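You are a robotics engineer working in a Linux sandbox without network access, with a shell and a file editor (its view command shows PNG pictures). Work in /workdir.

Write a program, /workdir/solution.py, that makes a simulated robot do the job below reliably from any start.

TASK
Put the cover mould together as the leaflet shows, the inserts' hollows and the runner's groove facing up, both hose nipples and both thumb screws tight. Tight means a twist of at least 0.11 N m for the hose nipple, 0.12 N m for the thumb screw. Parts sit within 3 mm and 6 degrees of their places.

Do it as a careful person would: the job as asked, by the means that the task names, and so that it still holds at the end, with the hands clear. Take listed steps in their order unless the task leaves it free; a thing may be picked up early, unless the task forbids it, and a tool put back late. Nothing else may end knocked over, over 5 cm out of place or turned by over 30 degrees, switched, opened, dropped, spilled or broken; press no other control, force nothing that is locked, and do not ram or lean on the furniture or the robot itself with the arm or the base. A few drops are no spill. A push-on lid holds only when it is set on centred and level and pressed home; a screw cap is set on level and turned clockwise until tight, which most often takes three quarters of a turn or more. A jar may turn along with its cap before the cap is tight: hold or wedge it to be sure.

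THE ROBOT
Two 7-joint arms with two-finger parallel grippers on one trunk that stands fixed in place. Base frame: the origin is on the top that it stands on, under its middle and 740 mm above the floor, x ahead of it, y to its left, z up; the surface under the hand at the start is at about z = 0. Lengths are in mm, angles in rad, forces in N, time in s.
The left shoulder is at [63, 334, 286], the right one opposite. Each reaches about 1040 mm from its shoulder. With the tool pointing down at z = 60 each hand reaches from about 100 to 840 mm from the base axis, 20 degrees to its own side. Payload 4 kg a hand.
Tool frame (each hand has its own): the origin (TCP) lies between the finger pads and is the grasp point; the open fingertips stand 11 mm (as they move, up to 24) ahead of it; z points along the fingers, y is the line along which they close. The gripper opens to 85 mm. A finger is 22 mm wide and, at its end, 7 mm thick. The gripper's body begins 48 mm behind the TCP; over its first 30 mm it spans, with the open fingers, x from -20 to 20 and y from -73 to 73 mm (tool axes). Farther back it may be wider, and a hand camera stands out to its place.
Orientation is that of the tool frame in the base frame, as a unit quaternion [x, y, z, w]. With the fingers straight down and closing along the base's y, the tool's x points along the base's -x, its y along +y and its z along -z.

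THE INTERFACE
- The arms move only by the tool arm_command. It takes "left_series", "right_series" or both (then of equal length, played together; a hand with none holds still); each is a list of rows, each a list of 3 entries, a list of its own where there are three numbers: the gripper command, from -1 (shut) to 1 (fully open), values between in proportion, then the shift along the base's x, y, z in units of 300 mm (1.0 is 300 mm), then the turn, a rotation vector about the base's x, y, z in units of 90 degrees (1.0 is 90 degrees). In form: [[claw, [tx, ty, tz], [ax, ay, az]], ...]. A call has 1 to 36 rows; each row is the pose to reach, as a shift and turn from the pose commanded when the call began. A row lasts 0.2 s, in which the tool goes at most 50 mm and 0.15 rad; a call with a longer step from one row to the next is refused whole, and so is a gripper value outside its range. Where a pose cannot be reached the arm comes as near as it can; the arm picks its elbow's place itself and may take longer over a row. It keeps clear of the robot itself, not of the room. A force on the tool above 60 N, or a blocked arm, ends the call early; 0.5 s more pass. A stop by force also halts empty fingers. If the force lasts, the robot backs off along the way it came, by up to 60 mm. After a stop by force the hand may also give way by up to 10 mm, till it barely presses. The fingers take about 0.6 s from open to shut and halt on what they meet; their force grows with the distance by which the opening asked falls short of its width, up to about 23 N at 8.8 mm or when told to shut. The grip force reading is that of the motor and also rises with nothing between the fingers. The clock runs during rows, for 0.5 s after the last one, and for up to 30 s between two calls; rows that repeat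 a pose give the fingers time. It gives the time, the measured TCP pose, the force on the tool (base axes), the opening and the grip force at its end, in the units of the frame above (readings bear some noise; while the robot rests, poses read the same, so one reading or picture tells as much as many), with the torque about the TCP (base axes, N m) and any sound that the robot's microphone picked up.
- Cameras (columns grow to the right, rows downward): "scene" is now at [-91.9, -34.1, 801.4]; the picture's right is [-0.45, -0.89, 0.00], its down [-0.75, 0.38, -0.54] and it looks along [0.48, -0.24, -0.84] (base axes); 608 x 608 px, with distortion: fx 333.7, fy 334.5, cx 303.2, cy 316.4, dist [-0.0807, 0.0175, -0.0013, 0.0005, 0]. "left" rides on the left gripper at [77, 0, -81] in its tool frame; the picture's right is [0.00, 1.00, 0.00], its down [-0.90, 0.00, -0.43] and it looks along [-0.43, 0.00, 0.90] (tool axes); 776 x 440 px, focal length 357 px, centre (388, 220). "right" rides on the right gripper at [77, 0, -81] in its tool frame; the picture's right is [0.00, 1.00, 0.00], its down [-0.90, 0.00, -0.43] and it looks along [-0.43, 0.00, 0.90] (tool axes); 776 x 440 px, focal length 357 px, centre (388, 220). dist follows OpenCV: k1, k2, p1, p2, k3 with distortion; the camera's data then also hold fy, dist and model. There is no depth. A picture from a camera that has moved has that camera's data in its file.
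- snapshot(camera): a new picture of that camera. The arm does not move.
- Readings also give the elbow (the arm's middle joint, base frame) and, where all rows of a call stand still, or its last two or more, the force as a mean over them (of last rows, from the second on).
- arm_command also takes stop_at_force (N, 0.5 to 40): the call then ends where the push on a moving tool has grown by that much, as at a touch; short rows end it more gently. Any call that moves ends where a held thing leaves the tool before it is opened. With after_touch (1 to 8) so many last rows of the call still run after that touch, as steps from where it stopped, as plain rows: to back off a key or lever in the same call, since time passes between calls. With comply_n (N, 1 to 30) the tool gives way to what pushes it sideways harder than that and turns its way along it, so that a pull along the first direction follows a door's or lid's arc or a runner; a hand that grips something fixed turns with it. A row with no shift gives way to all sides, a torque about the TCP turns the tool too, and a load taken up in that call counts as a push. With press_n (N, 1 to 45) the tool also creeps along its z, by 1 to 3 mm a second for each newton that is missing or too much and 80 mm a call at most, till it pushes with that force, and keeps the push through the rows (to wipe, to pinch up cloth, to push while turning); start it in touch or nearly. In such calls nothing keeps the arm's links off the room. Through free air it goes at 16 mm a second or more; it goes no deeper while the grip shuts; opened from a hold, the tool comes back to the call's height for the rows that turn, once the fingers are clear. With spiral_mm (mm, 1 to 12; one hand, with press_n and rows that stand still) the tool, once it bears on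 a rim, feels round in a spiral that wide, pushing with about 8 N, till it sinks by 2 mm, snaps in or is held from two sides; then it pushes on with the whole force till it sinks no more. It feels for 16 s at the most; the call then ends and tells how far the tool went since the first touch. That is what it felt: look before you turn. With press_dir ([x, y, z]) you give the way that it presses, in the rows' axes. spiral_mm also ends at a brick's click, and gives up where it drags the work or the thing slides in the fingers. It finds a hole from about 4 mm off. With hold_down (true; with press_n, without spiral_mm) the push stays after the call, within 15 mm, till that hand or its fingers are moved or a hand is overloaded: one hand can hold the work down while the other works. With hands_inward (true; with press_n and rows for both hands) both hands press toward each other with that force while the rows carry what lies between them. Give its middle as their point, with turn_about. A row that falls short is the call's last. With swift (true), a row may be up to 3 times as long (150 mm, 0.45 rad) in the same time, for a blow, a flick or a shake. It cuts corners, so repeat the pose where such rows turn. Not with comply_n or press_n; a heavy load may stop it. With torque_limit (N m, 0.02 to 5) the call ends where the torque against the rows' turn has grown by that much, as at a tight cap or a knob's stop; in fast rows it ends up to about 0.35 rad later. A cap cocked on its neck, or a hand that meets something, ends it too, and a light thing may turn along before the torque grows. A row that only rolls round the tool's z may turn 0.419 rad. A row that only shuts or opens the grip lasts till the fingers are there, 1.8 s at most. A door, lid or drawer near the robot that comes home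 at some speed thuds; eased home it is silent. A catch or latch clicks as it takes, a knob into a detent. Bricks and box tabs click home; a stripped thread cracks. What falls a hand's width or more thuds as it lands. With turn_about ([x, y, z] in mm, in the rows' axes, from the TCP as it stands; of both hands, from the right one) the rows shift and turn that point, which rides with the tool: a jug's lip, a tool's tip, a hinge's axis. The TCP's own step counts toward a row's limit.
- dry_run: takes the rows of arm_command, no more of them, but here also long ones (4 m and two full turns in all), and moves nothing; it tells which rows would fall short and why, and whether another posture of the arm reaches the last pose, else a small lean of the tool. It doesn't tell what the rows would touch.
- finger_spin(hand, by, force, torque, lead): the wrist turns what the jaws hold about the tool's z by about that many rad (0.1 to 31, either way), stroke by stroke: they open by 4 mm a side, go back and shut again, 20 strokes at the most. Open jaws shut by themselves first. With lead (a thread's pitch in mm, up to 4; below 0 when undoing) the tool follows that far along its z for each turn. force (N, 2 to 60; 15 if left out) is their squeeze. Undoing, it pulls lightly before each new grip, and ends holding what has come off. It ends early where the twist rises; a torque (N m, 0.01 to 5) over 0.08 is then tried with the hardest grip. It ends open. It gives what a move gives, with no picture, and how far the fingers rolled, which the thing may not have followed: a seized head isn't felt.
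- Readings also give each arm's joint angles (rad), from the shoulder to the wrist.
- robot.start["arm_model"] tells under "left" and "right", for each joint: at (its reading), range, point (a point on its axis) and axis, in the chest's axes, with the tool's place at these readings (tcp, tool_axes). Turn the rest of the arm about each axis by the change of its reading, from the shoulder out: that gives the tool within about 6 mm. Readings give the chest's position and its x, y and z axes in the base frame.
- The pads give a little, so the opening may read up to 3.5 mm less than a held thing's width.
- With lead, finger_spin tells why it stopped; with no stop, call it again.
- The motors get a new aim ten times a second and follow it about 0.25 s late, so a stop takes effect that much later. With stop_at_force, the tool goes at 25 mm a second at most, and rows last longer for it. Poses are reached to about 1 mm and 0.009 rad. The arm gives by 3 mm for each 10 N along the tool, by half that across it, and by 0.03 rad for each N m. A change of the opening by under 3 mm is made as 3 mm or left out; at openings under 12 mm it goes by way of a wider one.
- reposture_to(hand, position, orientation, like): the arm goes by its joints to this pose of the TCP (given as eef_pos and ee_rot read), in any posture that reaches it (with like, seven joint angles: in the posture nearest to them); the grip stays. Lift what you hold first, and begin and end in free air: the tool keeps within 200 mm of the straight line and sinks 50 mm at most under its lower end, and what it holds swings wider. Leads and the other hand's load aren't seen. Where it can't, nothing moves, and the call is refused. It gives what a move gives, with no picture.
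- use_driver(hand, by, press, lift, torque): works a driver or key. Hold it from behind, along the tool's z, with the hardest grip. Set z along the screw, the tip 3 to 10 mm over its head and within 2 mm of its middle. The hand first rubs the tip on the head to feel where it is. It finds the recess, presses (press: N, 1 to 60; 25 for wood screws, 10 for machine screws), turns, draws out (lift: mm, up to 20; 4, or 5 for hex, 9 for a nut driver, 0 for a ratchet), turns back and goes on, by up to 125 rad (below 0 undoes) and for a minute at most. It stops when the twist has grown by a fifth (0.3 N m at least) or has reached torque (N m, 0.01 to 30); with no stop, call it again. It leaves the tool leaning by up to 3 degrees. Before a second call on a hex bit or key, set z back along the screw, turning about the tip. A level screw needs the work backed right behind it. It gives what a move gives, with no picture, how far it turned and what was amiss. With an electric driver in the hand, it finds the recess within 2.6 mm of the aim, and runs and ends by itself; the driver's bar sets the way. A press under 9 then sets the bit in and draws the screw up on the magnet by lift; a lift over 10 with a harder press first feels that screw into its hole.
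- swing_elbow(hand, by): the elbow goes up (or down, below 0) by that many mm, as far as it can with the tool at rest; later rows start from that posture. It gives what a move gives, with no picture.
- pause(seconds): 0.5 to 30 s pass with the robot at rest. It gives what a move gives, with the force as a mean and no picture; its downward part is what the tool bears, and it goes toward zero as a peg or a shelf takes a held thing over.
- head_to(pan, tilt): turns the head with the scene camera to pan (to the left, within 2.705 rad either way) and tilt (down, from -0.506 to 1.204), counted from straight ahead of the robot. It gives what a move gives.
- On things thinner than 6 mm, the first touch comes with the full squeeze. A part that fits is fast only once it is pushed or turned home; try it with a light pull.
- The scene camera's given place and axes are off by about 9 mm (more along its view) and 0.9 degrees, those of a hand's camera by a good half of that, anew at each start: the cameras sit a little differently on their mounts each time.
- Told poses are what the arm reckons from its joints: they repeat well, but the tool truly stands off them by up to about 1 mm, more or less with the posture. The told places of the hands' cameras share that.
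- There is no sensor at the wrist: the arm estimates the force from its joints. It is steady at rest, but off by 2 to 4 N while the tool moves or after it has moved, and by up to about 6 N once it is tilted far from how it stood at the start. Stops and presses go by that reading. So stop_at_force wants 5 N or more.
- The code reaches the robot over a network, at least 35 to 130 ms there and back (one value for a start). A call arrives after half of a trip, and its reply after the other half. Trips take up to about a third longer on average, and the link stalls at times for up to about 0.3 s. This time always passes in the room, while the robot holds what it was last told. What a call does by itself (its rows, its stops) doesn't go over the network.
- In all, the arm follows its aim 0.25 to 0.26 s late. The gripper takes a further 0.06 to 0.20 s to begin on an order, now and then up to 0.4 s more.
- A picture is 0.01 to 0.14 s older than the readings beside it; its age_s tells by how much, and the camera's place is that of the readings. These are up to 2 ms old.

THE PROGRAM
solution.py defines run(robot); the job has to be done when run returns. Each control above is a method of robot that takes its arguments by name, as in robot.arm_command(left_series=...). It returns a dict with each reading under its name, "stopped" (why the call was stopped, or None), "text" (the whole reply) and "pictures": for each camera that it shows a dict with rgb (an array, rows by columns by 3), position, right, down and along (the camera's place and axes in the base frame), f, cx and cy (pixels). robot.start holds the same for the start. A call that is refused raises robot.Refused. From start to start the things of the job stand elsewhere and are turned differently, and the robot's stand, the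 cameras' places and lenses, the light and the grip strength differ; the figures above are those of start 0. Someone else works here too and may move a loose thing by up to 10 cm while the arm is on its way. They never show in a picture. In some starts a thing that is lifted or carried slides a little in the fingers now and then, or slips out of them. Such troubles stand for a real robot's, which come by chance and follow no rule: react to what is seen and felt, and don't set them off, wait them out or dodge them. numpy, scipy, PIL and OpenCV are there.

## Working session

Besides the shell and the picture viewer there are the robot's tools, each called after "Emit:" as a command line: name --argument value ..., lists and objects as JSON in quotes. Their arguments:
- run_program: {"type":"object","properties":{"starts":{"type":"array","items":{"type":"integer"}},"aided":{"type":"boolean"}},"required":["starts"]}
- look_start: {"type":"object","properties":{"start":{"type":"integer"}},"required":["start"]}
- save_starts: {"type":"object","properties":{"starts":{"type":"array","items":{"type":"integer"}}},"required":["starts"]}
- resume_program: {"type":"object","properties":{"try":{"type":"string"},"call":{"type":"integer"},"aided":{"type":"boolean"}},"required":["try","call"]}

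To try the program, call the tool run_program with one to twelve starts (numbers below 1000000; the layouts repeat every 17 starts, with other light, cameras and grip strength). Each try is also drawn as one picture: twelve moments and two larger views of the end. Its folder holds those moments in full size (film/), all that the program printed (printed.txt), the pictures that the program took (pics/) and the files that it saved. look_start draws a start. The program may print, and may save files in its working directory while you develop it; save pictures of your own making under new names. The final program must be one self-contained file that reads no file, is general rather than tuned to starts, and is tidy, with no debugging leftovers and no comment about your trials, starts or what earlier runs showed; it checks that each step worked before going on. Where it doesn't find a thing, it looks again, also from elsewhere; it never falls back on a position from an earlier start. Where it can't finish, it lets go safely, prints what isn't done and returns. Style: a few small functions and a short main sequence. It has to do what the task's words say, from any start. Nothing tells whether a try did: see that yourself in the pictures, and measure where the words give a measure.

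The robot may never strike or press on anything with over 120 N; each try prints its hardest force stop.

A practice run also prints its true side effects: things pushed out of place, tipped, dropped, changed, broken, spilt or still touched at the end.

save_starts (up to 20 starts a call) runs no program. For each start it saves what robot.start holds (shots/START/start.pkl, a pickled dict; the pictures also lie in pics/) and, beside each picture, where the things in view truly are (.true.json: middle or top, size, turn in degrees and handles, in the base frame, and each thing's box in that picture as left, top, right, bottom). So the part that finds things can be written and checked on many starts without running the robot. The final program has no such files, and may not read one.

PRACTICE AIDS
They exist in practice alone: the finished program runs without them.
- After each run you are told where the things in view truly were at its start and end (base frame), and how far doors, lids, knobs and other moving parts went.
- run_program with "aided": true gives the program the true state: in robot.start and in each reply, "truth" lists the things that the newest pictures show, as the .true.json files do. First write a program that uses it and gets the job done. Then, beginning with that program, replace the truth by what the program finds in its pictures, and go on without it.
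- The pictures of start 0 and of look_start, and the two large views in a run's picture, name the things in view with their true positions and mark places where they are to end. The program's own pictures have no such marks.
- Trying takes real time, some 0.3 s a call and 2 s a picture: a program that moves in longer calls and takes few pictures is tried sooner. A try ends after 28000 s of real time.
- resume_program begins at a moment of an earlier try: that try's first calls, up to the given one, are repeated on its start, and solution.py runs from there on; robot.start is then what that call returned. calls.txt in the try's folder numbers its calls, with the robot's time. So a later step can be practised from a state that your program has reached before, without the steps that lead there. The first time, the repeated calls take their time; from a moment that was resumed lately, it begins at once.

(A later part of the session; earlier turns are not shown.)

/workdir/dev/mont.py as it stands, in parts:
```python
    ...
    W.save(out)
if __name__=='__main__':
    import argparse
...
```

```bash
cd /workdir && cut -c1-170 runs/003_start7/printed.txt | head -48
```

```text
0 base [264.6   9.9 183.4] [-0.6 -0.1 -0.4] [0. 0. 0.] [0.536, 0.44, -0.677, 1.841, 0.33, 0.974, 1.787] [ 0.9  0.7 -0.2]
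1 base [333.9   9.8 153.9] [-0.2 -0.2 -0.1] [ 0.0043 -0.0005  0.0011] [0.298, 0.817, -0.723, 1.456, 0.164, 1.304, 2.164] [ 0.1  0.1 -1.5]
2 base [275.2 -15.2 184. ] [-0.6 -0.2  0.2] [-0.0026  0.0011  0.0037] [0.316, 0.482, -0.915, 1.883, 0.452, 1.002, 2.517] [-0.1  0.4 -1.6]
3 base [323.3  34.1 153.9] [-0.5 -0.4 -0.1] [ 0.0013 -0.0042 -0.0024] [0.548, 0.935, -0.78, 1.237, 0.429, 1.6, 2.641] [-0.7  0.8 -0.4]
4 base [300.4 -24.7 184.1] [-0.6  0.1  0.3] [-0.0014 -0.0014 -0.0009] [0.077, 0.763, -1.372, 1.857, 0.803, 1.23, 3.03] [-0.4  0.5 -2.2]
5 base [298.9  44.1 153.8] [-0.1 -0.  -0.2] [ 0.0039  0.0004 -0.0018] [0.637, 1.021, -1.094, 1.332, 0.84, 1.744, 3.002] [ 0.6 -0.3 -0.7]
6 base [311.8  13.6 169. ] [-13.9  27.1 -14.8] [-0.1897 -0.0928 -0.3744] [0.393, 1.358, -1.864, 1.625, 1.276, 2.049, 3.063] [ 0.2  0.8 -0.9]
7 base [260.7  59.6 140.1] [-14.1  26.5 -13.9] [-0.069  -0.2055 -0.3728] [0.831, 1.208, -1.321, 1.428, 1.19, 2.019, 2.965] [-1.8  1.3 -1.3]
8 base [271.1  54.9 144.9] [-63.7  45.  -38.9] [-0.205  -0.5377 -0.9709] [0.745, 1.25, -1.475, 1.511, 1.272, 2.051, 3.063] [-1.1  2.1 -1.4]
9 base [201.9  55.2 115.1] [-64.   45.1 -38.9] [ 0.2289 -0.5385 -0.9663] [1.169, 1.152, -0.998, 1.593, 1.178, 1.936, 2.667] [0.2 2.7 0.1]
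10 baseclose [270.9 -20.3  57.2] [-63.5  49.7 -31.7] [-0.2064  0.5399 -0.9521] [-0.038, 1.093, -0.717, 1.805, -0.171, 0.895, 1.686] [ 0.7  9.8 16.8]
11 baselow [191.6 -24.9  60.9] [-49.   45.1 -40.5] [ 0.5927  0.6753 -0.808 ] [0.4, 0.609, -0.688, 2.532, -0.473, -0.237, 1.765] [ 0.6  0.5 -1.2]
12 baseclose [282.7  53.7  55.3] [-51.7  43.7 -33.6] [-0.2943  0.6601 -0.9461] [0.192, 1.168, -0.576, 1.539, -0.368, 1.101, 1.688] [-7.2 -9.3 17.5]
13 baselow [191.9  55.5  60.9] [-48.7  45.5 -40.5] [ 0.5914  0.6714 -0.8035] [0.737, 0.59, -0.456, 2.327, -0.414, -0.089, 1.562] [ 0.1 -0.4 -1.3]
14 baseclose [286.  135.4  48.1] [-48.4  45.4 -40.8] [-0.3028  0.675  -0.9451] [0.351, 1.246, -0.571, 1.326, -0.414, 1.152, 1.593] [ 1.2 -1.9 -1.5]
15 baselow [191.8 135.2  60.9] [-48.8  45.2 -40.5] [ 0.5854  0.6758 -0.8054] [0.977, 0.634, -0.276, 2.098, -0.34, 0.066, 1.384] [-0.6  0.4 -1.1]
STOP stopped in row 6 (right hand): the arm was blocked (forearm on something outside); the commanded pose is now the measured one
16 plate [421.6  35.9  83.6] [0. 0. 0.] [0. 0. 0.] [0.201, 1.264, -0.471, 1.002, -0.351, 1.566, 1.628] [ 0.9 -1.6 -0.9]
17 plate [413.3  -9.9  78.6] [-0.1  0.1 -0.3] [-0.0005 -0.0011  0.0019] [1.295, 0.635, 0.368, 2.112, 1.107, 0.279, 1.065] [-2.   2.7 -1.7]
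STOP stopped in row 10 (right hand): the arm was blocked (upper arm on something outside); the commanded pose is now the measured one
18 plate [447.4 -20.5 108.4] [0. 0. 0.] [0. 0. 0.] [-0.113, 0.775, -0.948, 1.936, 0.81, 0.489, 2.953] [-1.6  0.6 -1.6]
STOP stopped in row 6 (right hand): the arm was blocked (upper arm on something outside); the commanded pose is now the measured one
STOP stopped in row 3 (right hand): the arm was blocked (upper arm on something outside); the commanded pose is now the measured one
19 ring [ 532.  -218.8  139.5] [0. 0. 0.] [0. 0. 0.] [-0.059, 0.714, -0.475, 1.482, 0.302, 1.136, 2.681] [ 0.3 -0.8 -2.3]
20 ring [ 511.3 -290.6   74.3] [-0.1  0.4  0.4] [0.0014 0.0014 0.0025] [0.552, 0.602, 0.572, 2.374, 0.653, -0.394, 2.311] [-1.5  3.  -0.9]
STOP stopped in row 2 (right hand): the arm was blocked (upper arm on something outside); the commanded pose is now the measured one
STOP stopped in row 2 (right hand): the arm was blocked (upper arm on something outside); the commanded pose is now the measured one
21 ring [ 525.7 -264.9  109.6] [0. 0. 0.] [0. 0. 0.] [-0.11, 0.508, -0.398, 2.08, 0.895, 0.349, 2.206] [-0.7  0.6 -1.6]
STOP stopped in row 2 (right hand): the arm was blocked (upper arm on something outside); the commanded pose is now the measured one
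STOP stopped in row 2 (right hand): the arm was blocked (upper arm on something outside); the commanded pose is now the measured one
STOP stopped in row 2 (right hand): the arm was blocked (upper arm on something outside); the commanded pose is now the measured one
22 sprue [ 521.4 -233.1  119.5] [0. 0. 0.] [0. 0. 0.] [-0.117, 0.541, -0.541, 1.974, 0.78, 0.557, 2.269] [-1.1  1.9 -2.5]
23 sprue [ 449.9 -317.3   96.9] [ 9.5 10.7  3. ] [-0.0085  0.0324  0.008 ] [0.646, 0.49, 0.792, 2.527, 0.878, -0.442, 2.224] [0.9 2.7 0.5]
STOP stopped in row 3 (right hand): the arm was blocked (upper arm on something outside); the commanded pose is now the measured one
STOP stopped in row 2 (right hand): the arm was blocked (upper arm on something outside); the commanded pose is now the measured one
24 sprue [ 464.3 -290.3  129.6] [0. 0. 0.] [0. 0. 0.] [-0.154, 0.351, -0.337, 2.215, 0.506, 0.312, 2.604] [-1.8 -0.7 -0.6]
STOP stopped in row 2 (right hand): the arm was blocked (upper arm on something outside); the commanded pose is now the measured one
STOP stopped in row 3 (right hand): the arm was blocked (upper arm on something outside); the commanded pose is now the measured one
25 bush [ 387.1 -240.6  149.1] [0. 0. 0.] [0. 0. 0.] [-0.164, 0.407, -0.538, 2.0, 0.23, 0.883, 2.642] [ 0.6 -2.2 -0.6]
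26 bush [ 360.1 -248.9  106.4] [15.7  4.1 24.5] [-0.0011  0.2306  0.0039] [0.422, 0.25, 0.058, 2.522, 0.949, 0.12, 1.847] [-0.6  0.4 -0.1]
STOP stopped in row 4 (right hand): the arm was blocked (upper arm on something outside); the commanded pose is now the measured one
STOP stopped in row 2 (right hand): the arm was blocked (upper arm on something outside); the commanded pose is now the measured one
27 bush [ 374.8 -224.8  147.9] [0. 0. 0.] [0. 0. 0.] [-0.218, 0.319, -0.67, 2.166, 0.344, 0.672, 2.538] [ 0.1 -1.1 -1. ]
STOP stopped in row 1 (right hand): the arm was blocked (upper arm on something outside); the commanded pose is now the measured one
STOP stopped in row 3 (right hand): the arm was blocked (upper arm on something outside); the commanded pose is now the measured one
28 pillar [ 318.  -226.6  158.4] [0. 0. 0.] [0. 0. 0.] [-0.253, 0.293, -0.726, 2.164, 0.209, 0.843, 2.539] [ 0.2 -2.  -1.5]
29 pillar [ 294.4 -234.   141.2] [19.   6.  13.3] [-0.0058  0.2852 -0.0016] [-0.094, 0.066, -0.675, 2.529, 0.524, 0.384, 2.094] [-0.5  0.7  0. ]
STOP stopped in row 4 (right hand): the arm was blocked (upper arm on something outside); the commanded pose is now the measured one
```

View /workdir/runs/003_start7/film.png

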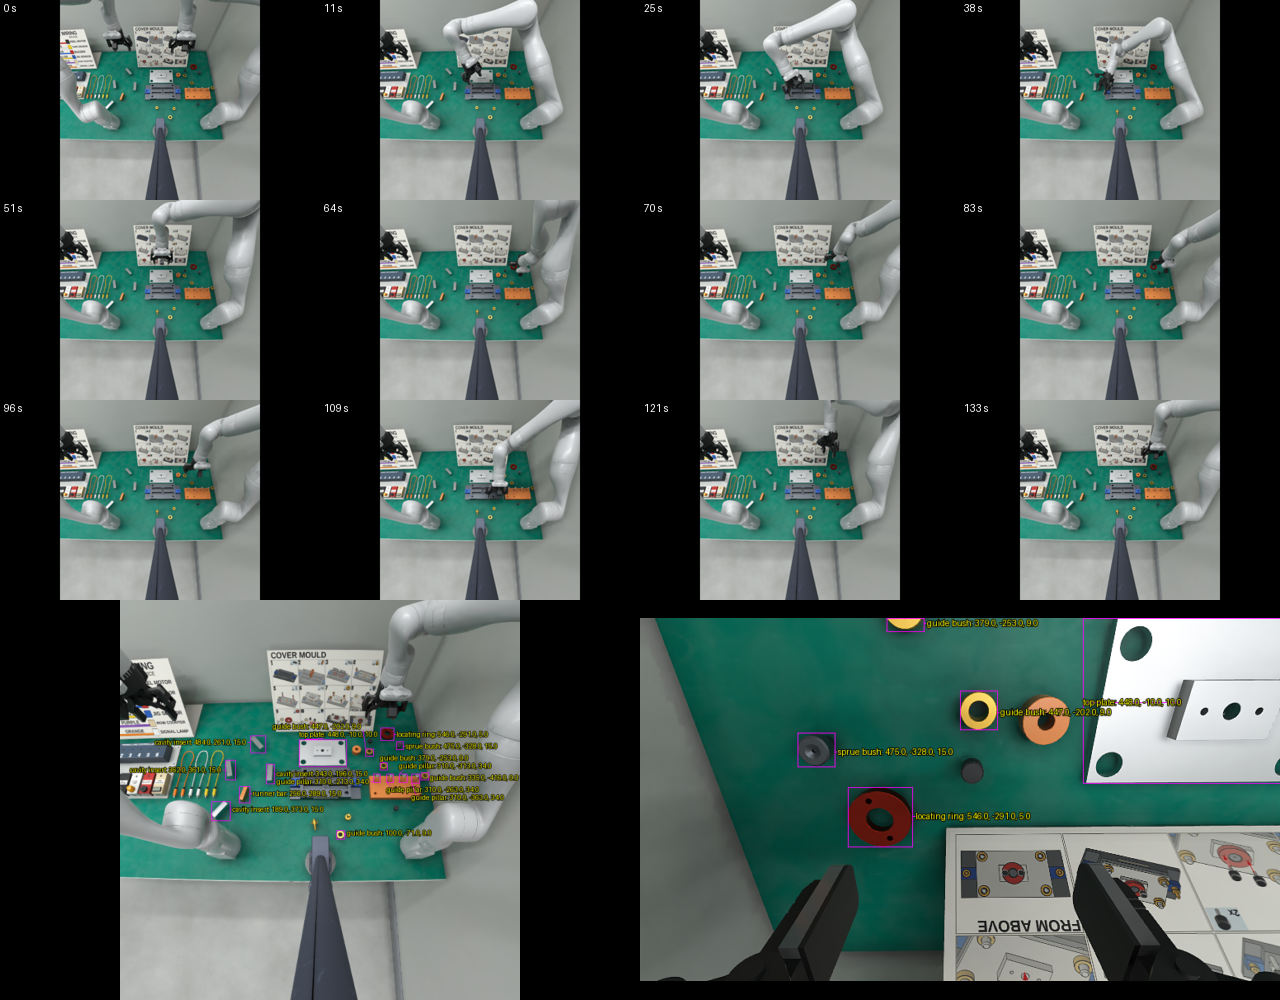

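```bash
cd /workdir && cat > dev/u.py <<'EOF'
import pickle, numpy as np, cv2
from PIL import Image, ImageDraw
def load(run): return pickle.load(open(f'/workdir/runs/{run}/shots.pkl','rb'))
def grid(ims,out='/workdir/view/m.png',cols=2,labels=None):
    ims=[Image.fromarray(np.ascontiguousarray(i)) if isinstance(i,np.ndarray) else i for i in ims]
    w=max(i.width for i in ims);h=max(i.height for i in ims)
    W=Image.new('RGB',(w*min(cols,len(ims)),h*((len(ims)+cols-1)//cols)))
    for i,im in enumerate(ims):
        W.paste(im,(w*(i%cols),h*(i//cols)))
        if labels: ImageDraw.Draw(W).text((w*(i%cols)+3,h*(i//cols)+3),str(labels[i]),fill=(255,0,255))
    W.save(out)
def proj(p,X):
    d=np.asarray(X,float)-p['position']; z=d@p['along']
    return np.stack([p['cx']+p['f']*(d@p['right'])/z,p['cy']+p['f']*(d@p['down'])/z],-1)
def back(p,u,v,z):
    d=p['along']+(u-p['cx'])/p['f']*p['right']+(v-p['cy'])/p['f']*p['down']
    return p['position']+d*(z-p['position'][2])/d[2]
def zoom(img,u,v,r,s):
    M=np.array([[s,0,(r-u)*s+(s-1)/2],[0,s,(r-v)*s+(s-1)/2]],float)
    return cv2.warpAffine(img,M,(int(2*r*s),int(2*r*s)),flags=cv2.INTER_CUBIC)
EOF
cd dev; python3 -c "
from u import *
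S=load('003_start7'); I=[0,1,4,13,17,20]
grid([S[i]['rgb'] for i in I],labels=I)"
```

```text
(no output)
```

View /workdir/view/m.png

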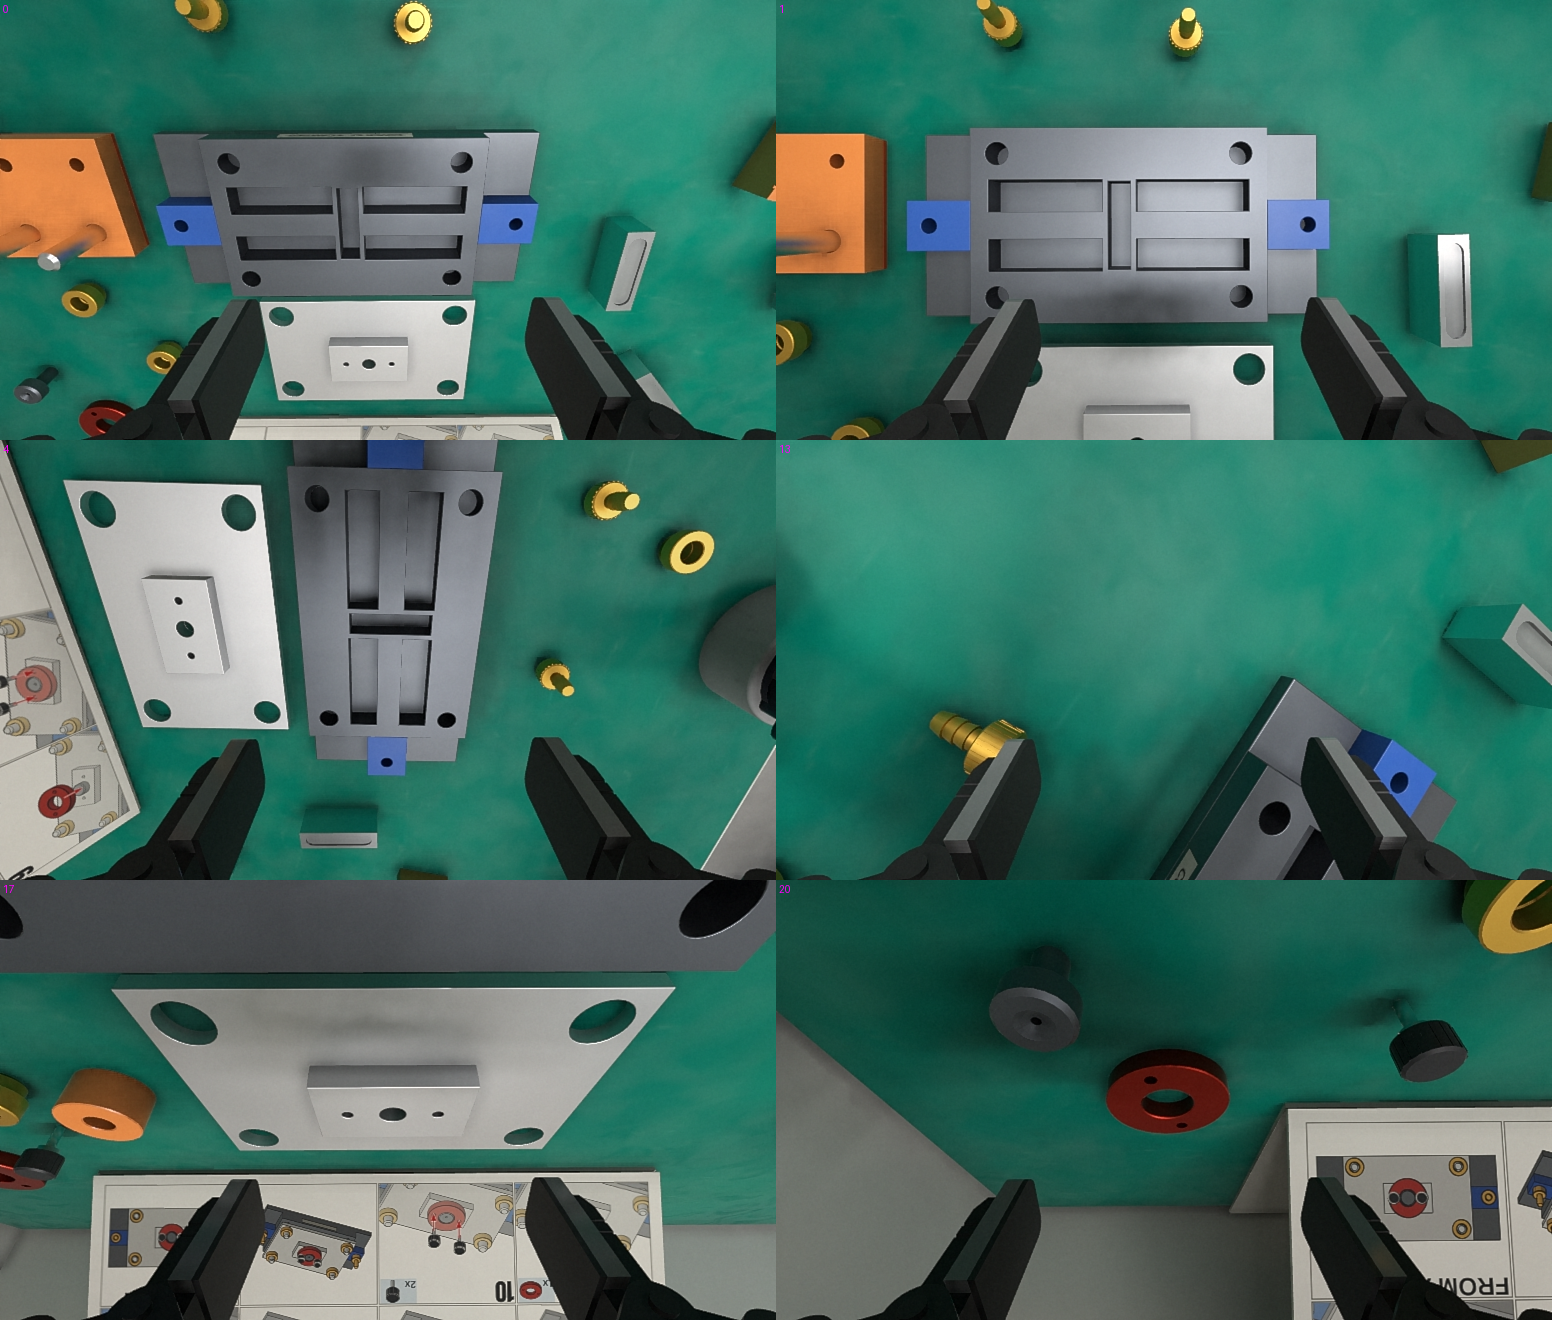

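```bash
cd /workdir/dev; cat > k1.py <<'EOF'
from u import *
from scipy.spatial.transform import Rotation as Rot
S=load('003_start7')
np.set_printoptions(precision=3,suppress=True,linewidth=150)
def fk(m,q):
    R=np.eye(3);t=np.zeros(3);P=[];A=[]
    for a,p,d in zip(np.array(m['axis']),np.array(m['point']),np.array(q)-m['at']):
        a=a/np.linalg.norm(a)
        P.append(R@p+t);A.append(R@a)
        Ri=Rot.from_rotvec(a*d).as_matrix(); t=t+R@(p-Ri@p); R=R@Ri
    return R@m['tcp']+t,R@np.array(m['tool_axes']).T,np.array(P),np.array(A)
st=pickle.load(open('../shots/7/start.pkl','rb')); m=st['arm_model']['right']; c=np.array(st['chest position'])
for p in S[::3]:
    t,R,P,A=fk(m,p['q']); Rt=Rot.from_quat(p['tq'])
    Rc=np.array([p['right'],p['down'],p['along']]).T
    print(t+c-p['tp'],(Rot.from_matrix(R)*Rt.inv()).as_rotvec(), Rt.inv().apply(p['position']-p['tp']), (Rt.inv()*Rot.from_matrix(Rc)).as_rotvec(),p['f'])
for s in (7,0,3):
  st=pickle.load(open(f'../shots/{s}/start.pkl','rb'))
  for h in ('left','right'):
    t,R,P,A=fk(st['arm_model'][h],np.zeros(7)); print(s,h,t,R.ravel(), st['pictures'][h]['f']); 
    if s==7: print(np.c_[P,A])
EOF
python3 k1.py; python3 -c "
from u import *
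S=load('003_start7'); p=S[1]
for z in (25,30):
  print(z)
  for u,v in [(220,152),(465,152),(220,296),(465,296),(152,225),(532,224),(195,128),(491,128),(491,321),(212,180),(327,211),(333,181),(355,269),(359,179),(473,211),(131,201),(194,250)]: print((u,v),back(p,u,v,z).round(1))
grid([zoom(p['rgb'],250,225,130,5),zoom(S[0]['rgb'],440,220,110,6)])
"
```

```text
[0.359 0.387 0.607] [ 0.    -0.002  0.   ] [ 77.5  -0.7 -81. ] [-0.349 -0.349  1.541] 356.7
[-0.359 -0.227  0.186] [-0.     0.003  0.001] [ 77.657   0.003 -80.754] [-0.349 -0.348  1.54 ] 356.7
[ 0.203 -0.328  0.18 ] [-0.001  0.     0.001] [ 77.267   0.946 -80.916] [-0.348 -0.346  1.542] 356.7
[ 0.43  -0.172  0.146] [ 0.001 -0.002 -0.002] [ 77.025   1.29  -81.172] [-0.348 -0.35   1.542] 356.7
[-0.072  0.021 -0.092] [-0.    -0.001  0.001] [ 76.04   -0.888 -81.085] [-0.351 -0.349  1.541] 356.7
[-0.382  0.191 -0.171] [ 0.002 -0.    -0.001] [ 76.66   -1.54  -81.207] [-0.35  -0.347  1.542] 356.7
[-0.733 -0.3   -0.735] [-0.     0.002  0.001] [ 78.324   0.375 -81.13 ] [-0.35  -0.348  1.54 ] 356.7
[ 0.348  0.164 -0.095] [ 0.001 -0.    -0.   ] [ 78.05   -0.729 -81.065] [-0.35  -0.349  1.543] 356.7
[ 0.091  0.025 -0.02 ] [-0.001 -0.001  0.   ] [ 77.956  -0.801 -81.043] [-0.349 -0.35   1.541] 356.7
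[ 0.203 -0.534  0.132] [-0.002 -0.     0.001] [ 77.908  -0.98  -80.989] [-0.349 -0.35   1.541] 356.7
[0.139 0.463 0.129] [ 0.002 -0.     0.   ] [ 77.723  -0.555 -80.739] [-0.35  -0.348  1.542] 356.7
[-0.054  0.224  0.325] [0.002 0.    0.   ] [ 78.347  -0.232 -81.274] [-0.35  -0.348  1.541] 356.7
[ 0.007 -0.471  0.23 ] [-0.    -0.001 -0.   ] [ 77.937  -0.484 -81.068] [-0.35 -0.35  1.54] 356.7
7 left [  60.048  328.618 1044.699] [-1. -0.  0.  0. -1. -0.  0. -0.  1.] 356.7
[[  60.     330.    -128.3      0.       0.      -1.   ]
 [  59.949  335.349    0.       0.       1.       0.   ]
 [  60.023  341.761  210.4      0.      -0.       1.   ]
 [  60.001  335.298  420.802    0.       1.      -0.   ]
 [  59.974  328.989  629.248    0.      -0.       1.   ]
 [  60.04   328.762  735.198    0.       1.       0.   ]
 [  60.065  328.619  902.599    0.      -0.       1.   ]]
7 right [  59.815 -328.569 1044.729] [-1. -0. -0.  0. -1.  0. -0.  0.  1.] 356.7
[[  60.    -330.    -128.3      0.       0.       1.   ]
 [  59.976 -335.408    0.      -0.       1.       0.   ]
 [  59.934 -341.766  210.38     0.       0.      -1.   ]
 [  59.93  -335.374  420.798   -0.       1.      -0.   ]
 [  59.89  -329.04   629.293    0.      -0.      -1.   ]
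 [  59.896 -328.857  735.229    0.       1.      -0.   ]
 [  59.868 -328.64   902.629    0.      -0.      -1.   ]]
0 left [  60.012  328.674 1044.626] [-1. -0.  0.  0. -1.  0.  0.  0.  1.] 356.7
0 right [  60.103 -328.541 1044.77 ] [-1.  0.  0. -0. -1.  0.  0.  0.  1.] 356.7
3 left [  59.782  328.592 1044.69 ] [-1. -0. -0.  0. -1.  0. -0.  0.  1.] 356.7
3 right [  59.857 -328.725 1044.669] [-1.  0. -0. -0. -1.  0. -0.  0.  1.] 356.7
25
(220, 152) [ 255.1 -101.2   25. ]
(465, 152) [254.5  59.7  25. ]
(220, 296) [ 349.8 -101.2   25. ]
(465, 296) [349.4  60.2  25. ]
(152, 225) [ 303.2 -145.7   25. ]
(532, 224) [301.7 104.2  25. ]
(195, 128) [ 239.5 -117.6   25. ]
(491, 128) [238.7  76.8  25. ]
(491, 321) [365.9  77.4  25. ]
(212, 180) [ 273.5 -106.4   25. ]
(327, 211) [293.6 -30.9  25. ]
(333, 181) [273.9 -27.   25. ]
(355, 269) [331.8 -12.4  25. ]
(359, 179) [272.5  -9.9  25. ]
(473, 211) [293.3  65.2  25. ]
(131, 201) [ 287.5 -159.5   25. ]
(194, 250) [ 319.5 -118.2   25. ]
30
(220, 152) [256.1 -98.9  30. ]
(465, 152) [255.4  58.6  30. ]
(220, 296) [348.7 -98.8  30. ]
(465, 296) [348.3  59.1  30. ]
(152, 225) [ 303.1 -142.5   30. ]
(532, 224) [301.7 102.1  30. ]
(195, 128) [ 240.7 -114.9   30. ]
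(491, 128) [239.9  75.3  30. ]
(491, 321) [364.4  76.   30. ]
(212, 180) [ 274. -104.   30.]
(327, 211) [293.7 -30.1  30. ]
(333, 181) [274.4 -26.3  30. ]
(355, 269) [331. -12.  30.]
(359, 179) [273.1  -9.6  30. ]
(473, 211) [293.4  64.   30. ]
(131, 201) [ 287.7 -155.9   30. ]
(194, 250) [ 319.1 -115.5   30. ]
```

View /workdir/view/m.png

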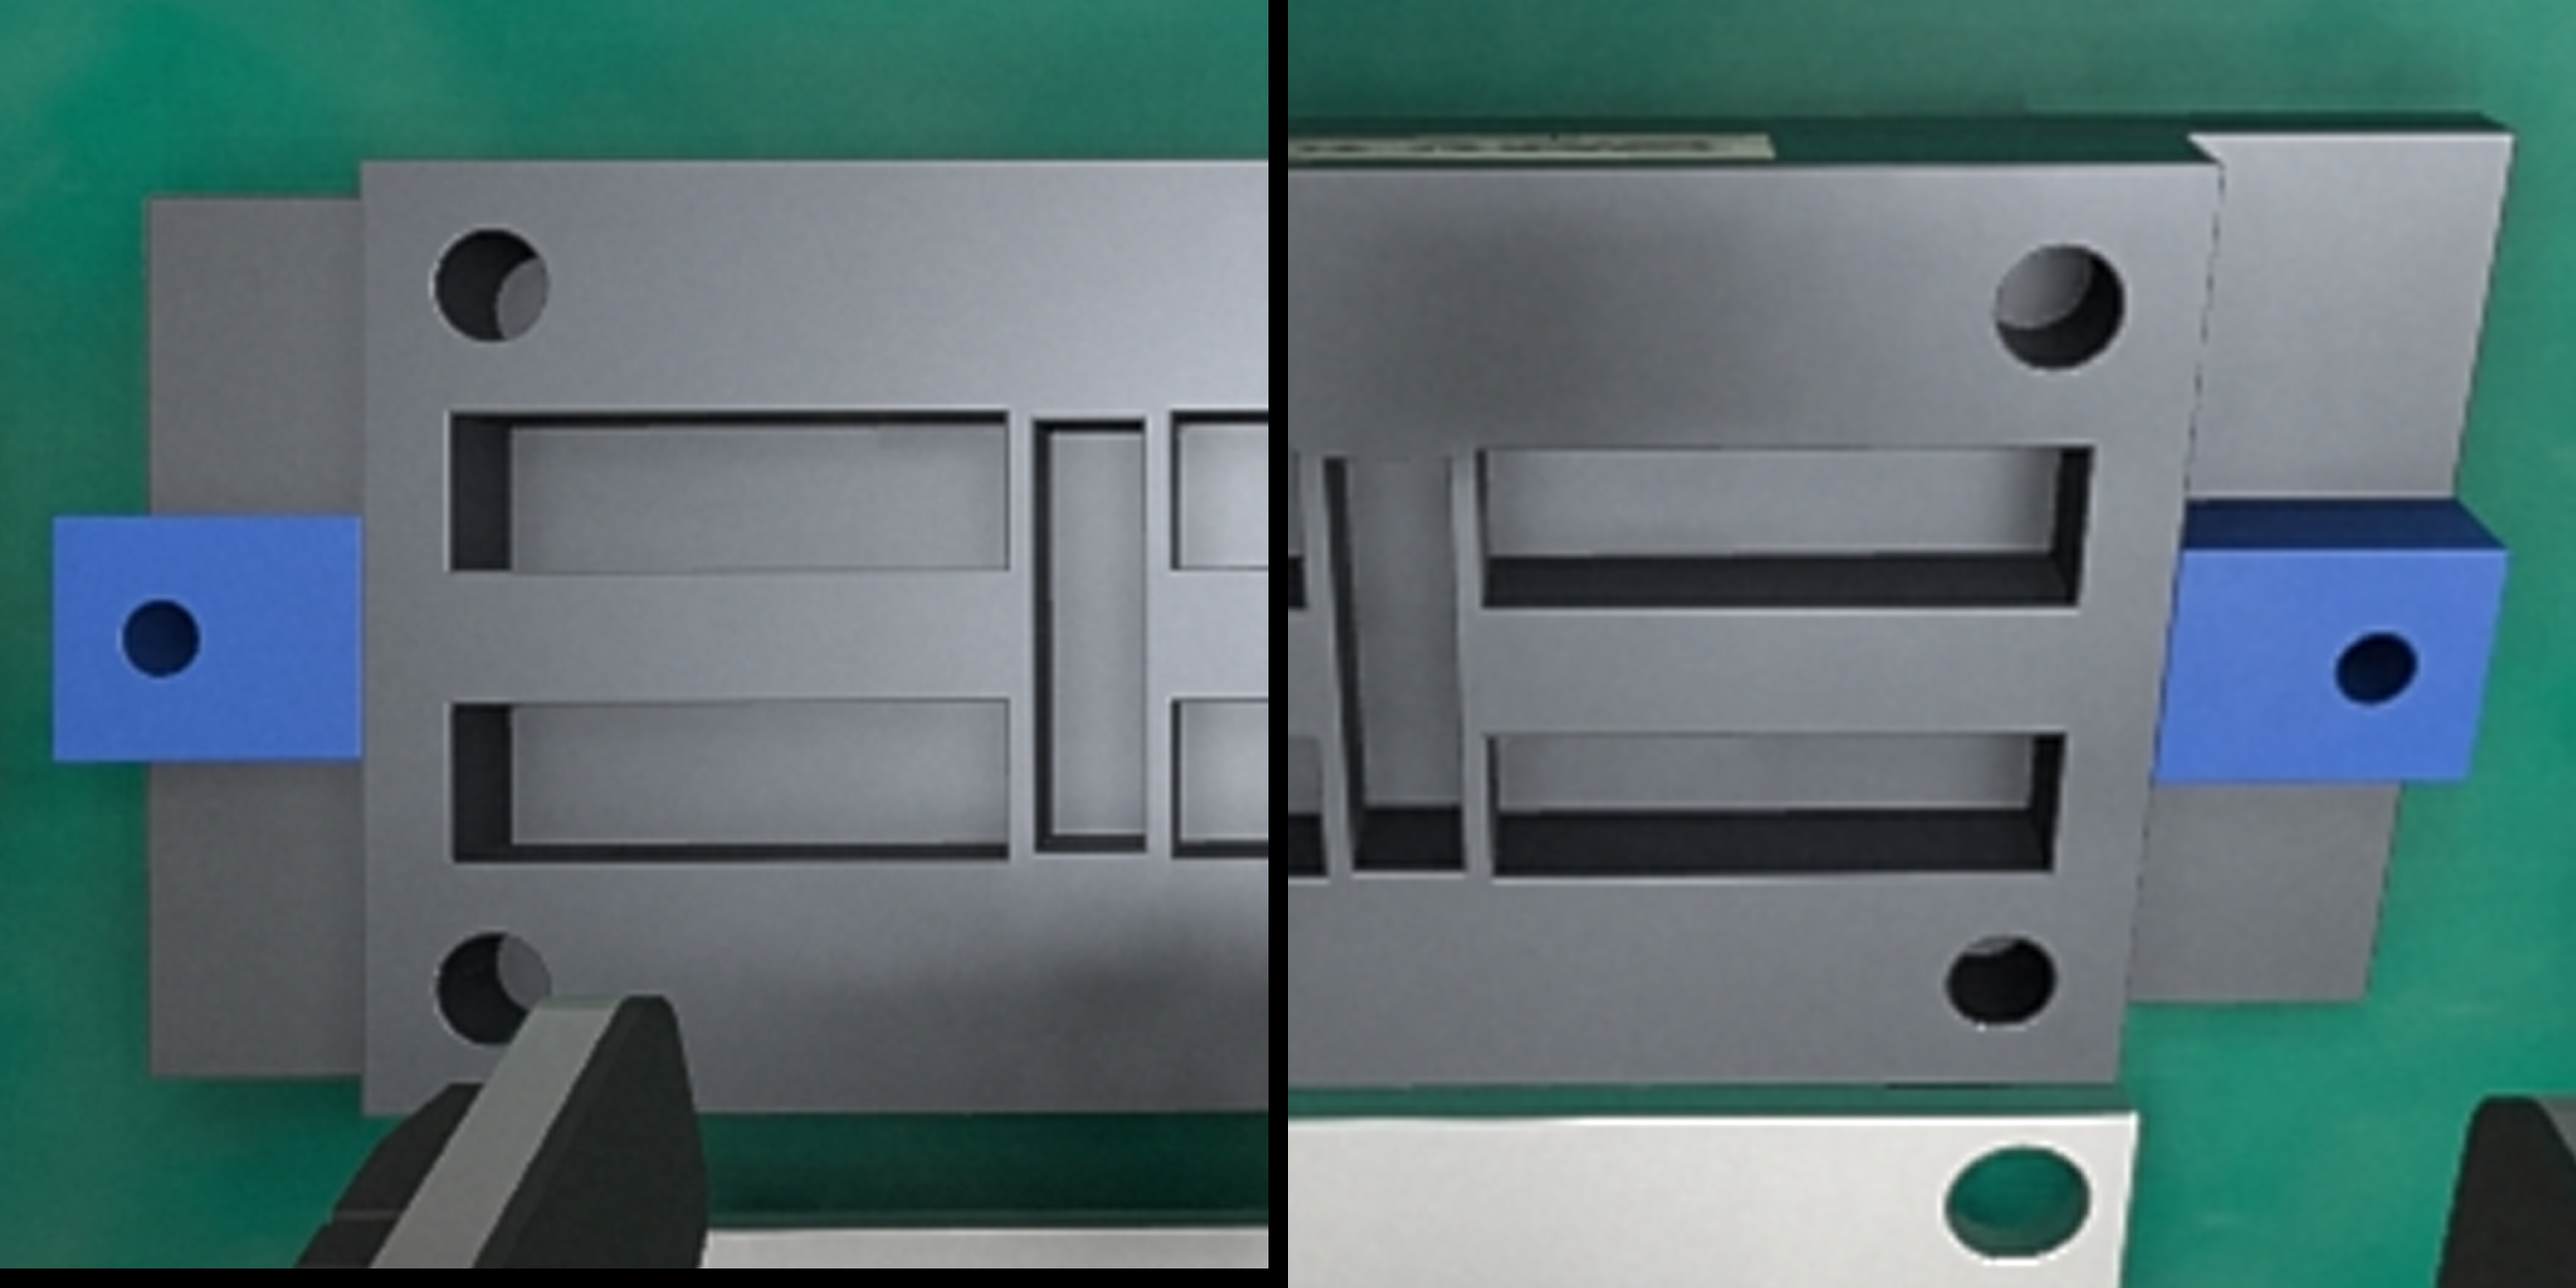

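```bash
cd /workdir/dev; cat > k2.py <<'EOF'
from u import *
from scipy.spatial.transform import Rotation as Rot
S=load('003_start7')
np.set_printoptions(precision=3,suppress=True,linewidth=150)
A=[];b=[]
for p in S:
    Rt=Rot.from_quat(p['tq']).as_matrix(); A.append(np.c_[Rt,np.eye(3)]); b.append(p['position']-p['tp'])
A=np.vstack(A);b=np.hstack(b); x=np.linalg.lstsq(A,b,rcond=None)[0]; print(x,(A@x-b).reshape(-1,3).std(0))
rel=Rot.concatenate([Rot.from_quat(p['tq']).inv()*Rot.from_matrix(np.array([p['right'],p['down'],p['along']]).T) for p in S])
print((rel*rel.mean().inv()).as_rotvec().std(0)*1000, rel.mean().as_matrix())
print(S[0]['tq'],S[1]['tq'])
for s in range(17):
    st=pickle.load(open(f'../shots/{s}/start.pkl','rb'))
    o=[]
    for h in ('left','right'):
        p=st['pictures'][h]; Rt=Rot.from_quat(st[h+'_ee_rot'])
        o+=[Rt.inv().apply(p['position']-st[h+'_eef_pos']).round(1),((Rt.inv()*Rot.from_matrix(np.array([p['right'],p['down'],p['along']]).T)*rel.mean().inv()).as_rotvec()*1000).round(1),p['f'],p['cx'],p['cy']]
    print(s,*o, st['pictures']['scene']['f'])
EOF
python3 k2.py
```

```text
[ 76.925   0.016 -81.431  -0.88   -0.859  -0.559] [0.157 0.197 0.12 ]
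[1.031 0.84  0.733] [[ 0.001 -0.902 -0.431]
 [ 1.     0.001  0.   ]
 [-0.    -0.431  0.902]]
[0. 1. 0. 0.] [-0.001  0.976  0.002 -0.218]
0 [ 77.3  -0.7 -81.4] [0.3 1.3 2.5] 356.7 388.0 220.0 [ 77.8  -0.6 -81.1] [-1.2  0.5  0.9] 356.7 388.0 220.0 333.7
1 [ 77.9   0.2 -81.7] [-1.5  1.3  1.7] 356.7 388.0 220.0 [ 78.3   0.6 -81. ] [-1.6  2.   2.1] 356.7 388.0 220.0 294.7
2 [ 76.5  -0.9 -81.5] [0.2 1.7 0.2] 356.7 388.0 220.0 [ 77.3  -0.7 -81. ] [0.2 2.7 1.8] 356.7 388.0 220.0 323.6
3 [ 77.2   0.7 -81.7] [-0.7  0.8  1.4] 356.7 388.0 220.0 [ 76.5   0.9 -81. ] [-0.5  0.6  1.5] 356.7 388.0 220.0 359.6
4 [ 77.    1.3 -81.8] [-0.8 -0.5  1.9] 356.7 388.0 220.0 [ 75.9   0.8 -80.8] [-0.7 -0.2  0.3] 356.7 388.0 220.0 261.1
5 [ 77.3  -0.8 -81.4] [-0.2  1.1  2.4] 356.7 388.0 220.0 [ 77.8  -0.6 -81.2] [-0.8  0.9  2. ] 356.7 388.0 220.0 259.4
6 [ 75.9   0.3 -81.6] [ 1.9  2.6 -0.1] 356.7 388.0 220.0 [ 76.1  -0.4 -81.4] [ 2.   1.8 -0.4] 356.7 388.0 220.0 259.9
7 [ 77.   -1.1 -81.6] [-0.5 -0.1 -1. ] 356.7 388.0 220.0 [ 77.7  -0.7 -81.1] [ 0.3 -0.2 -0.1] 356.7 388.0 220.0 343.0
8 [ 76.6   0.9 -81.7] [1.  0.7 0.1] 356.7 388.0 220.0 [ 76.    0.5 -81.1] [ 1.4 -0.4  1.2] 356.7 388.0 220.0 277.8
9 [ 76.9   1.  -81.5] [ 1.1 -0.8  2.4] 356.7 388.0 220.0 [ 76.2   0.7 -81. ] [1.1 0.5 0.7] 356.7 388.0 220.0 318.5
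10 [ 77.5   0.7 -81.5] [-0.2  1.9  1.1] 356.7 388.0 220.0 [ 76.8   1.2 -81.1] [-0.2  1.9  1.3] 356.7 388.0 220.0 269.2
11 [ 77.3  -0.8 -81.3] [ 0.1  0.4 -0.9] 356.7 388.0 220.0 [ 77.2  -0.5 -81.1] [-0.1  1.2  0.8] 356.7 388.0 220.0 332.3
12 [ 77.4  -0.5 -81.7] [0.3 1.3 3. ] 356.7 388.0 220.0 [ 77.8  -0.3 -80.9] [0.4 1.5 2.2] 356.7 388.0 220.0 260.9
13 [ 76.9   0.9 -81.6] [-0.2  0.4 -0.1] 356.7 388.0 220.0 [ 76.5   1.  -80.8] [ 0.2  0.7 -0.8] 356.7 388.0 220.0 331.7
14 [ 76.4   0.6 -81.5] [ 1.8 -0.4  1.4] 356.7 388.0 220.0 [ 75.9  -0.1 -81.2] [2.4 0.  1.9] 356.7 388.0 220.0 303.6
15 [ 77.9   0.5 -81.5] [-0.9  0.3  0.8] 356.7 388.0 220.0 [ 79.4   0.9 -80. ] [-1.1  0.2  1.1] 356.7 388.0 220.0 327.6
16 [ 77.5   0.3 -81.8] [-1.1  0.9  1.6] 356.7 388.0 220.0 [ 77.    1.1 -80.7] [ 0.8 -0.3  1.1] 356.7 388.0 220.0 327.3
```

```bash
cd /workdir/dev; cat > ba.py <<'EOF'
from u import *
from scipy.spatial.transform import Rotation as Rot
from scipy.optimize import least_squares
from scipy.ndimage import map_coordinates, gaussian_filter1d
np.set_printoptions(precision=3,suppress=True,linewidth=150)
def cam(p,d):
    R=np.array([p['right'],p['down'],p['along']]).T
    return p['position']+R@d[:3], R@Rot.from_rotvec(np.array(d[3:6])/1000).as_matrix(), p['f']+d[6], np.array([p['cx']+d[7],p['cy']+d[8]]), d[9]/1000
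def pr(c,X):
    q=(X-c[0])@c[1]; n=q[...,:2]/q[...,2:]
    return n*(1+c[4]*(n**2).sum(-1,keepdims=True))*c[2]+c[3]
def circ(x,y,z,r,n=24):
    a=np.arange(n)*2*np.pi/n
    return np.c_[x+r*np.cos(a),y+r*np.sin(a),np.full(n,z),-np.sin(a),np.cos(a),np.zeros(n)]
def seg(a,b,n):
    a=np.array(a,float);b=np.array(b,float);L=np.linalg.norm(b-a);t=np.linspace(2/L,1-2/L,n)[:,None]
    return np.c_[a+(b-a)*t,np.tile((b-a)/L,(n,1))]
def rect(x,y,z,a,b,na,nb):
    c=[(x-a,y-b,z),(x+a,y-b,z),(x+a,y+b,z),(x-a,y+b,z)]
    return np.vstack([seg(c[i],c[(i+1)%4],nb if i%2 else na) for i in range(4)])
def tf(M,x,y,z,yaw):
    R=Rot.from_euler('z',yaw).as_matrix(); return np.c_[M[:,:3]@R.T+[x,y,z],M[:,3:]@R.T]
def edges(img,c,M,rng,thr=6):
    u=pr(c,M[:,:3]); t=pr(c,M[:,:3]+.1*M[:,3:6])-u; t/=np.linalg.norm(t,axis=1)[:,None]; n=np.c_[t[:,1],-t[:,0]]
    s=np.arange(-rng-1,rng+1.01,.25); prof=0
    for k in (-1,0,1):
        P=(u[:,None]+k*.7*t[:,None]+s[None,:,None]*n[:,None]).astype(np.float32)
        prof=prof+cv2.remap(img.astype(np.float32),P[...,0],P[...,1],cv2.INTER_CUBIC)/3
    g=np.linalg.norm(gaussian_filter1d(prof,2,axis=1,order=1),axis=2)*4/1.73
    i=4+g[:,4:-4].argmax(1); j=np.arange(len(u)); a,b,cc=g[j,i-1],g[j,i],g[j,i+1]
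    off=s[i]+.25*.5*(a-cc)/np.minimum(a-2*b+cc,-1e-6)
    ok=(b>thr)&(b>=a)&(b>=cc)&(u[:,0]>rng+2)&(u[:,0]<773-rng)&(u[:,1]>rng+2)&(u[:,1]<437-rng)
    return u+off[:,None]*n,n,ok
def fit(S,model,P0,free,d0=np.zeros(10),dfree=range(6),rngs=(6,4,3,2,2),fing=True):
    names=list(free); dfree=list(dfree)
    x=np.r_[[P0[k] for k in names],np.array(d0)[dfree]].astype(float)
    def un(x):
        P=dict(P0);P.update(zip(names,x)); d=np.array(d0,float); d[dfree]=x[len(names):]; return P,d
    for rng in rngs:
        P,d=un(x); E=[]
        for p in S:
            e,n,ok=edges(p['rgb'],cam(p,d),model(P,p),rng)
            if fing: ok&=~((e[:,1]>292)&(abs(e[:,0]-394)>120))
            E.append((e,n,ok))
        def res(x):
            P,d=un(x); return [((pr(cam(p,d),model(P,p)[:,:3])-e)*n).sum(1)[ok] for p,(e,n,ok) in zip(S,E)]
        r=least_squares(lambda x:np.hstack(res(x)),x,loss='cauchy',f_scale=rng/8); x=r.x
    P,d=un(x); sd=np.sqrt(np.diag(np.linalg.pinv(r.jac.T@r.jac)))*.25
    print(' '.join(f'{k}={P[k]:.{4 if "yaw" in k else 2}f}' for k in names)); print('cam',d,'sd',sd[len(names):]); print([(len(a),round(float(np.median(abs(a))),2)) for a in res(x)])
    return P,d
def draw(p,d,M,s=1,box=None):
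    im=p['rgb']; u=pr(cam(p,d),M[:,:3])
    if box: im=zoom(im,*box,s); u=(u-box[:2]+box[2])*s+(s-1)/2
    im=im.copy()
    for a in u:
        if abs(a).max()<5000: cv2.circle(im,tuple(int(round(k*16)) for k in a),12,(255,0,0),-1,cv2.LINE_AA,4)
    return im
B0=dict(x=302,y=-20,z=30,yaw=0,hx=46.5,hy=79,hr=7.3,px=18.5,py=47,pa=10.3,pb=36.3,ra=28.3,rb=7.3,oa=62.5,ob=95,ny=122,nr=5,nz=0,ba=16,by=135)
def base(P,p=None):
    g=type('G',(),P); M=[rect(0,0,0,g.oa,g.ob,24,36),rect(0,0,0,g.ra,g.rb,12,4)]
    for j in (-1,1):
        M+=[circ(0,j*g.ny,g.nz,g.nr),seg((-g.ba,j*g.by,g.nz),(g.ba,j*g.by,g.nz),8)]
        for i in (-1,1): M+=[circ(i*g.hx,j*g.hy,0,g.hr),rect(i*g.px,j*g.py,0,g.pa,g.pb,5,14),seg((i*g.ba,j*g.ob,g.nz),(i*g.ba,j*g.by,g.nz),8)]
    return tf(np.vstack(M),g.x,g.y,g.z,g.yaw)
if __name__=='__main__':
    S=load('003_start7')[:10]
    P,d=fit(S,base,B0,['x','y','z','yaw'],rngs=(10,8,6,4,3,2))
    P,d=fit(S,base,P,list(B0),d,rngs=(3,2,1.5))
    P2,d2=fit(S,base,P,list(B0),d,range(10),rngs=(3,2,1.5))
    grid([draw(S[i],d,base(P)) for i in (0,5)])
EOF
time python3 ba.py
```

```text
x=299.22 y=-21.07 z=29.32 yaw=-0.0057
cam [-2.604 -1.562  1.133  6.302  4.908 12.391  0.     0.     0.     0.   ] sd [0.092 0.085 0.046 0.352 0.355 0.832]
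[(475, 0.39), (454, 0.39), (490, 0.37), (491, 0.49), (438, 0.6), (441, 0.46), (468, 0.58), (479, 0.5), (487, 0.58), (468, 0.55)]
x=299.27 y=-21.05 z=29.20 yaw=-0.0040 hx=46.16 hy=78.27 hr=7.36 px=19.04 py=47.17 pa=10.50 pb=36.55 ra=28.52 rb=7.45 oa=62.63 ob=95.10 ny=121.51 nr=4.97 nz=0.27 ba=16.04 by=135.34
cam [-2.023 -1.622  1.121  6.018  2.633 10.65   0.     0.     0.     0.   ] sd [0.079 0.083 0.323 0.345 0.306 0.787]
[(476, 0.2), (459, 0.22), (488, 0.2), (490, 0.15), (438, 0.49), (440, 0.14), (469, 0.46), (479, 0.29), (488, 0.31), (467, 0.23)]
x=299.21 y=-21.37 z=29.46 yaw=-0.0066 hx=46.55 hy=78.92 hr=7.43 px=19.21 py=47.58 pa=10.61 pb=36.85 ra=28.80 rb=7.53 oa=63.18 ob=95.87 ny=122.45 nr=5.01 nz=0.33 ba=16.16 by=136.44
cam [-1.306 -2.326  0.054  8.922  3.898 13.205 -1.966  1.618 -2.135  4.534] sd [0.116 0.14  0.512 0.527 0.349 0.849 0.592 0.204 0.282 1.222]
[(477, 0.22), (459, 0.15), (489, 0.26), (490, 0.16), (438, 0.38), (440, 0.15), (470, 0.46), (479, 0.31), (488, 0.21), (467, 0.25)]
real	0m31.857s
user	0m40.032s
sys	0m0.180s
```

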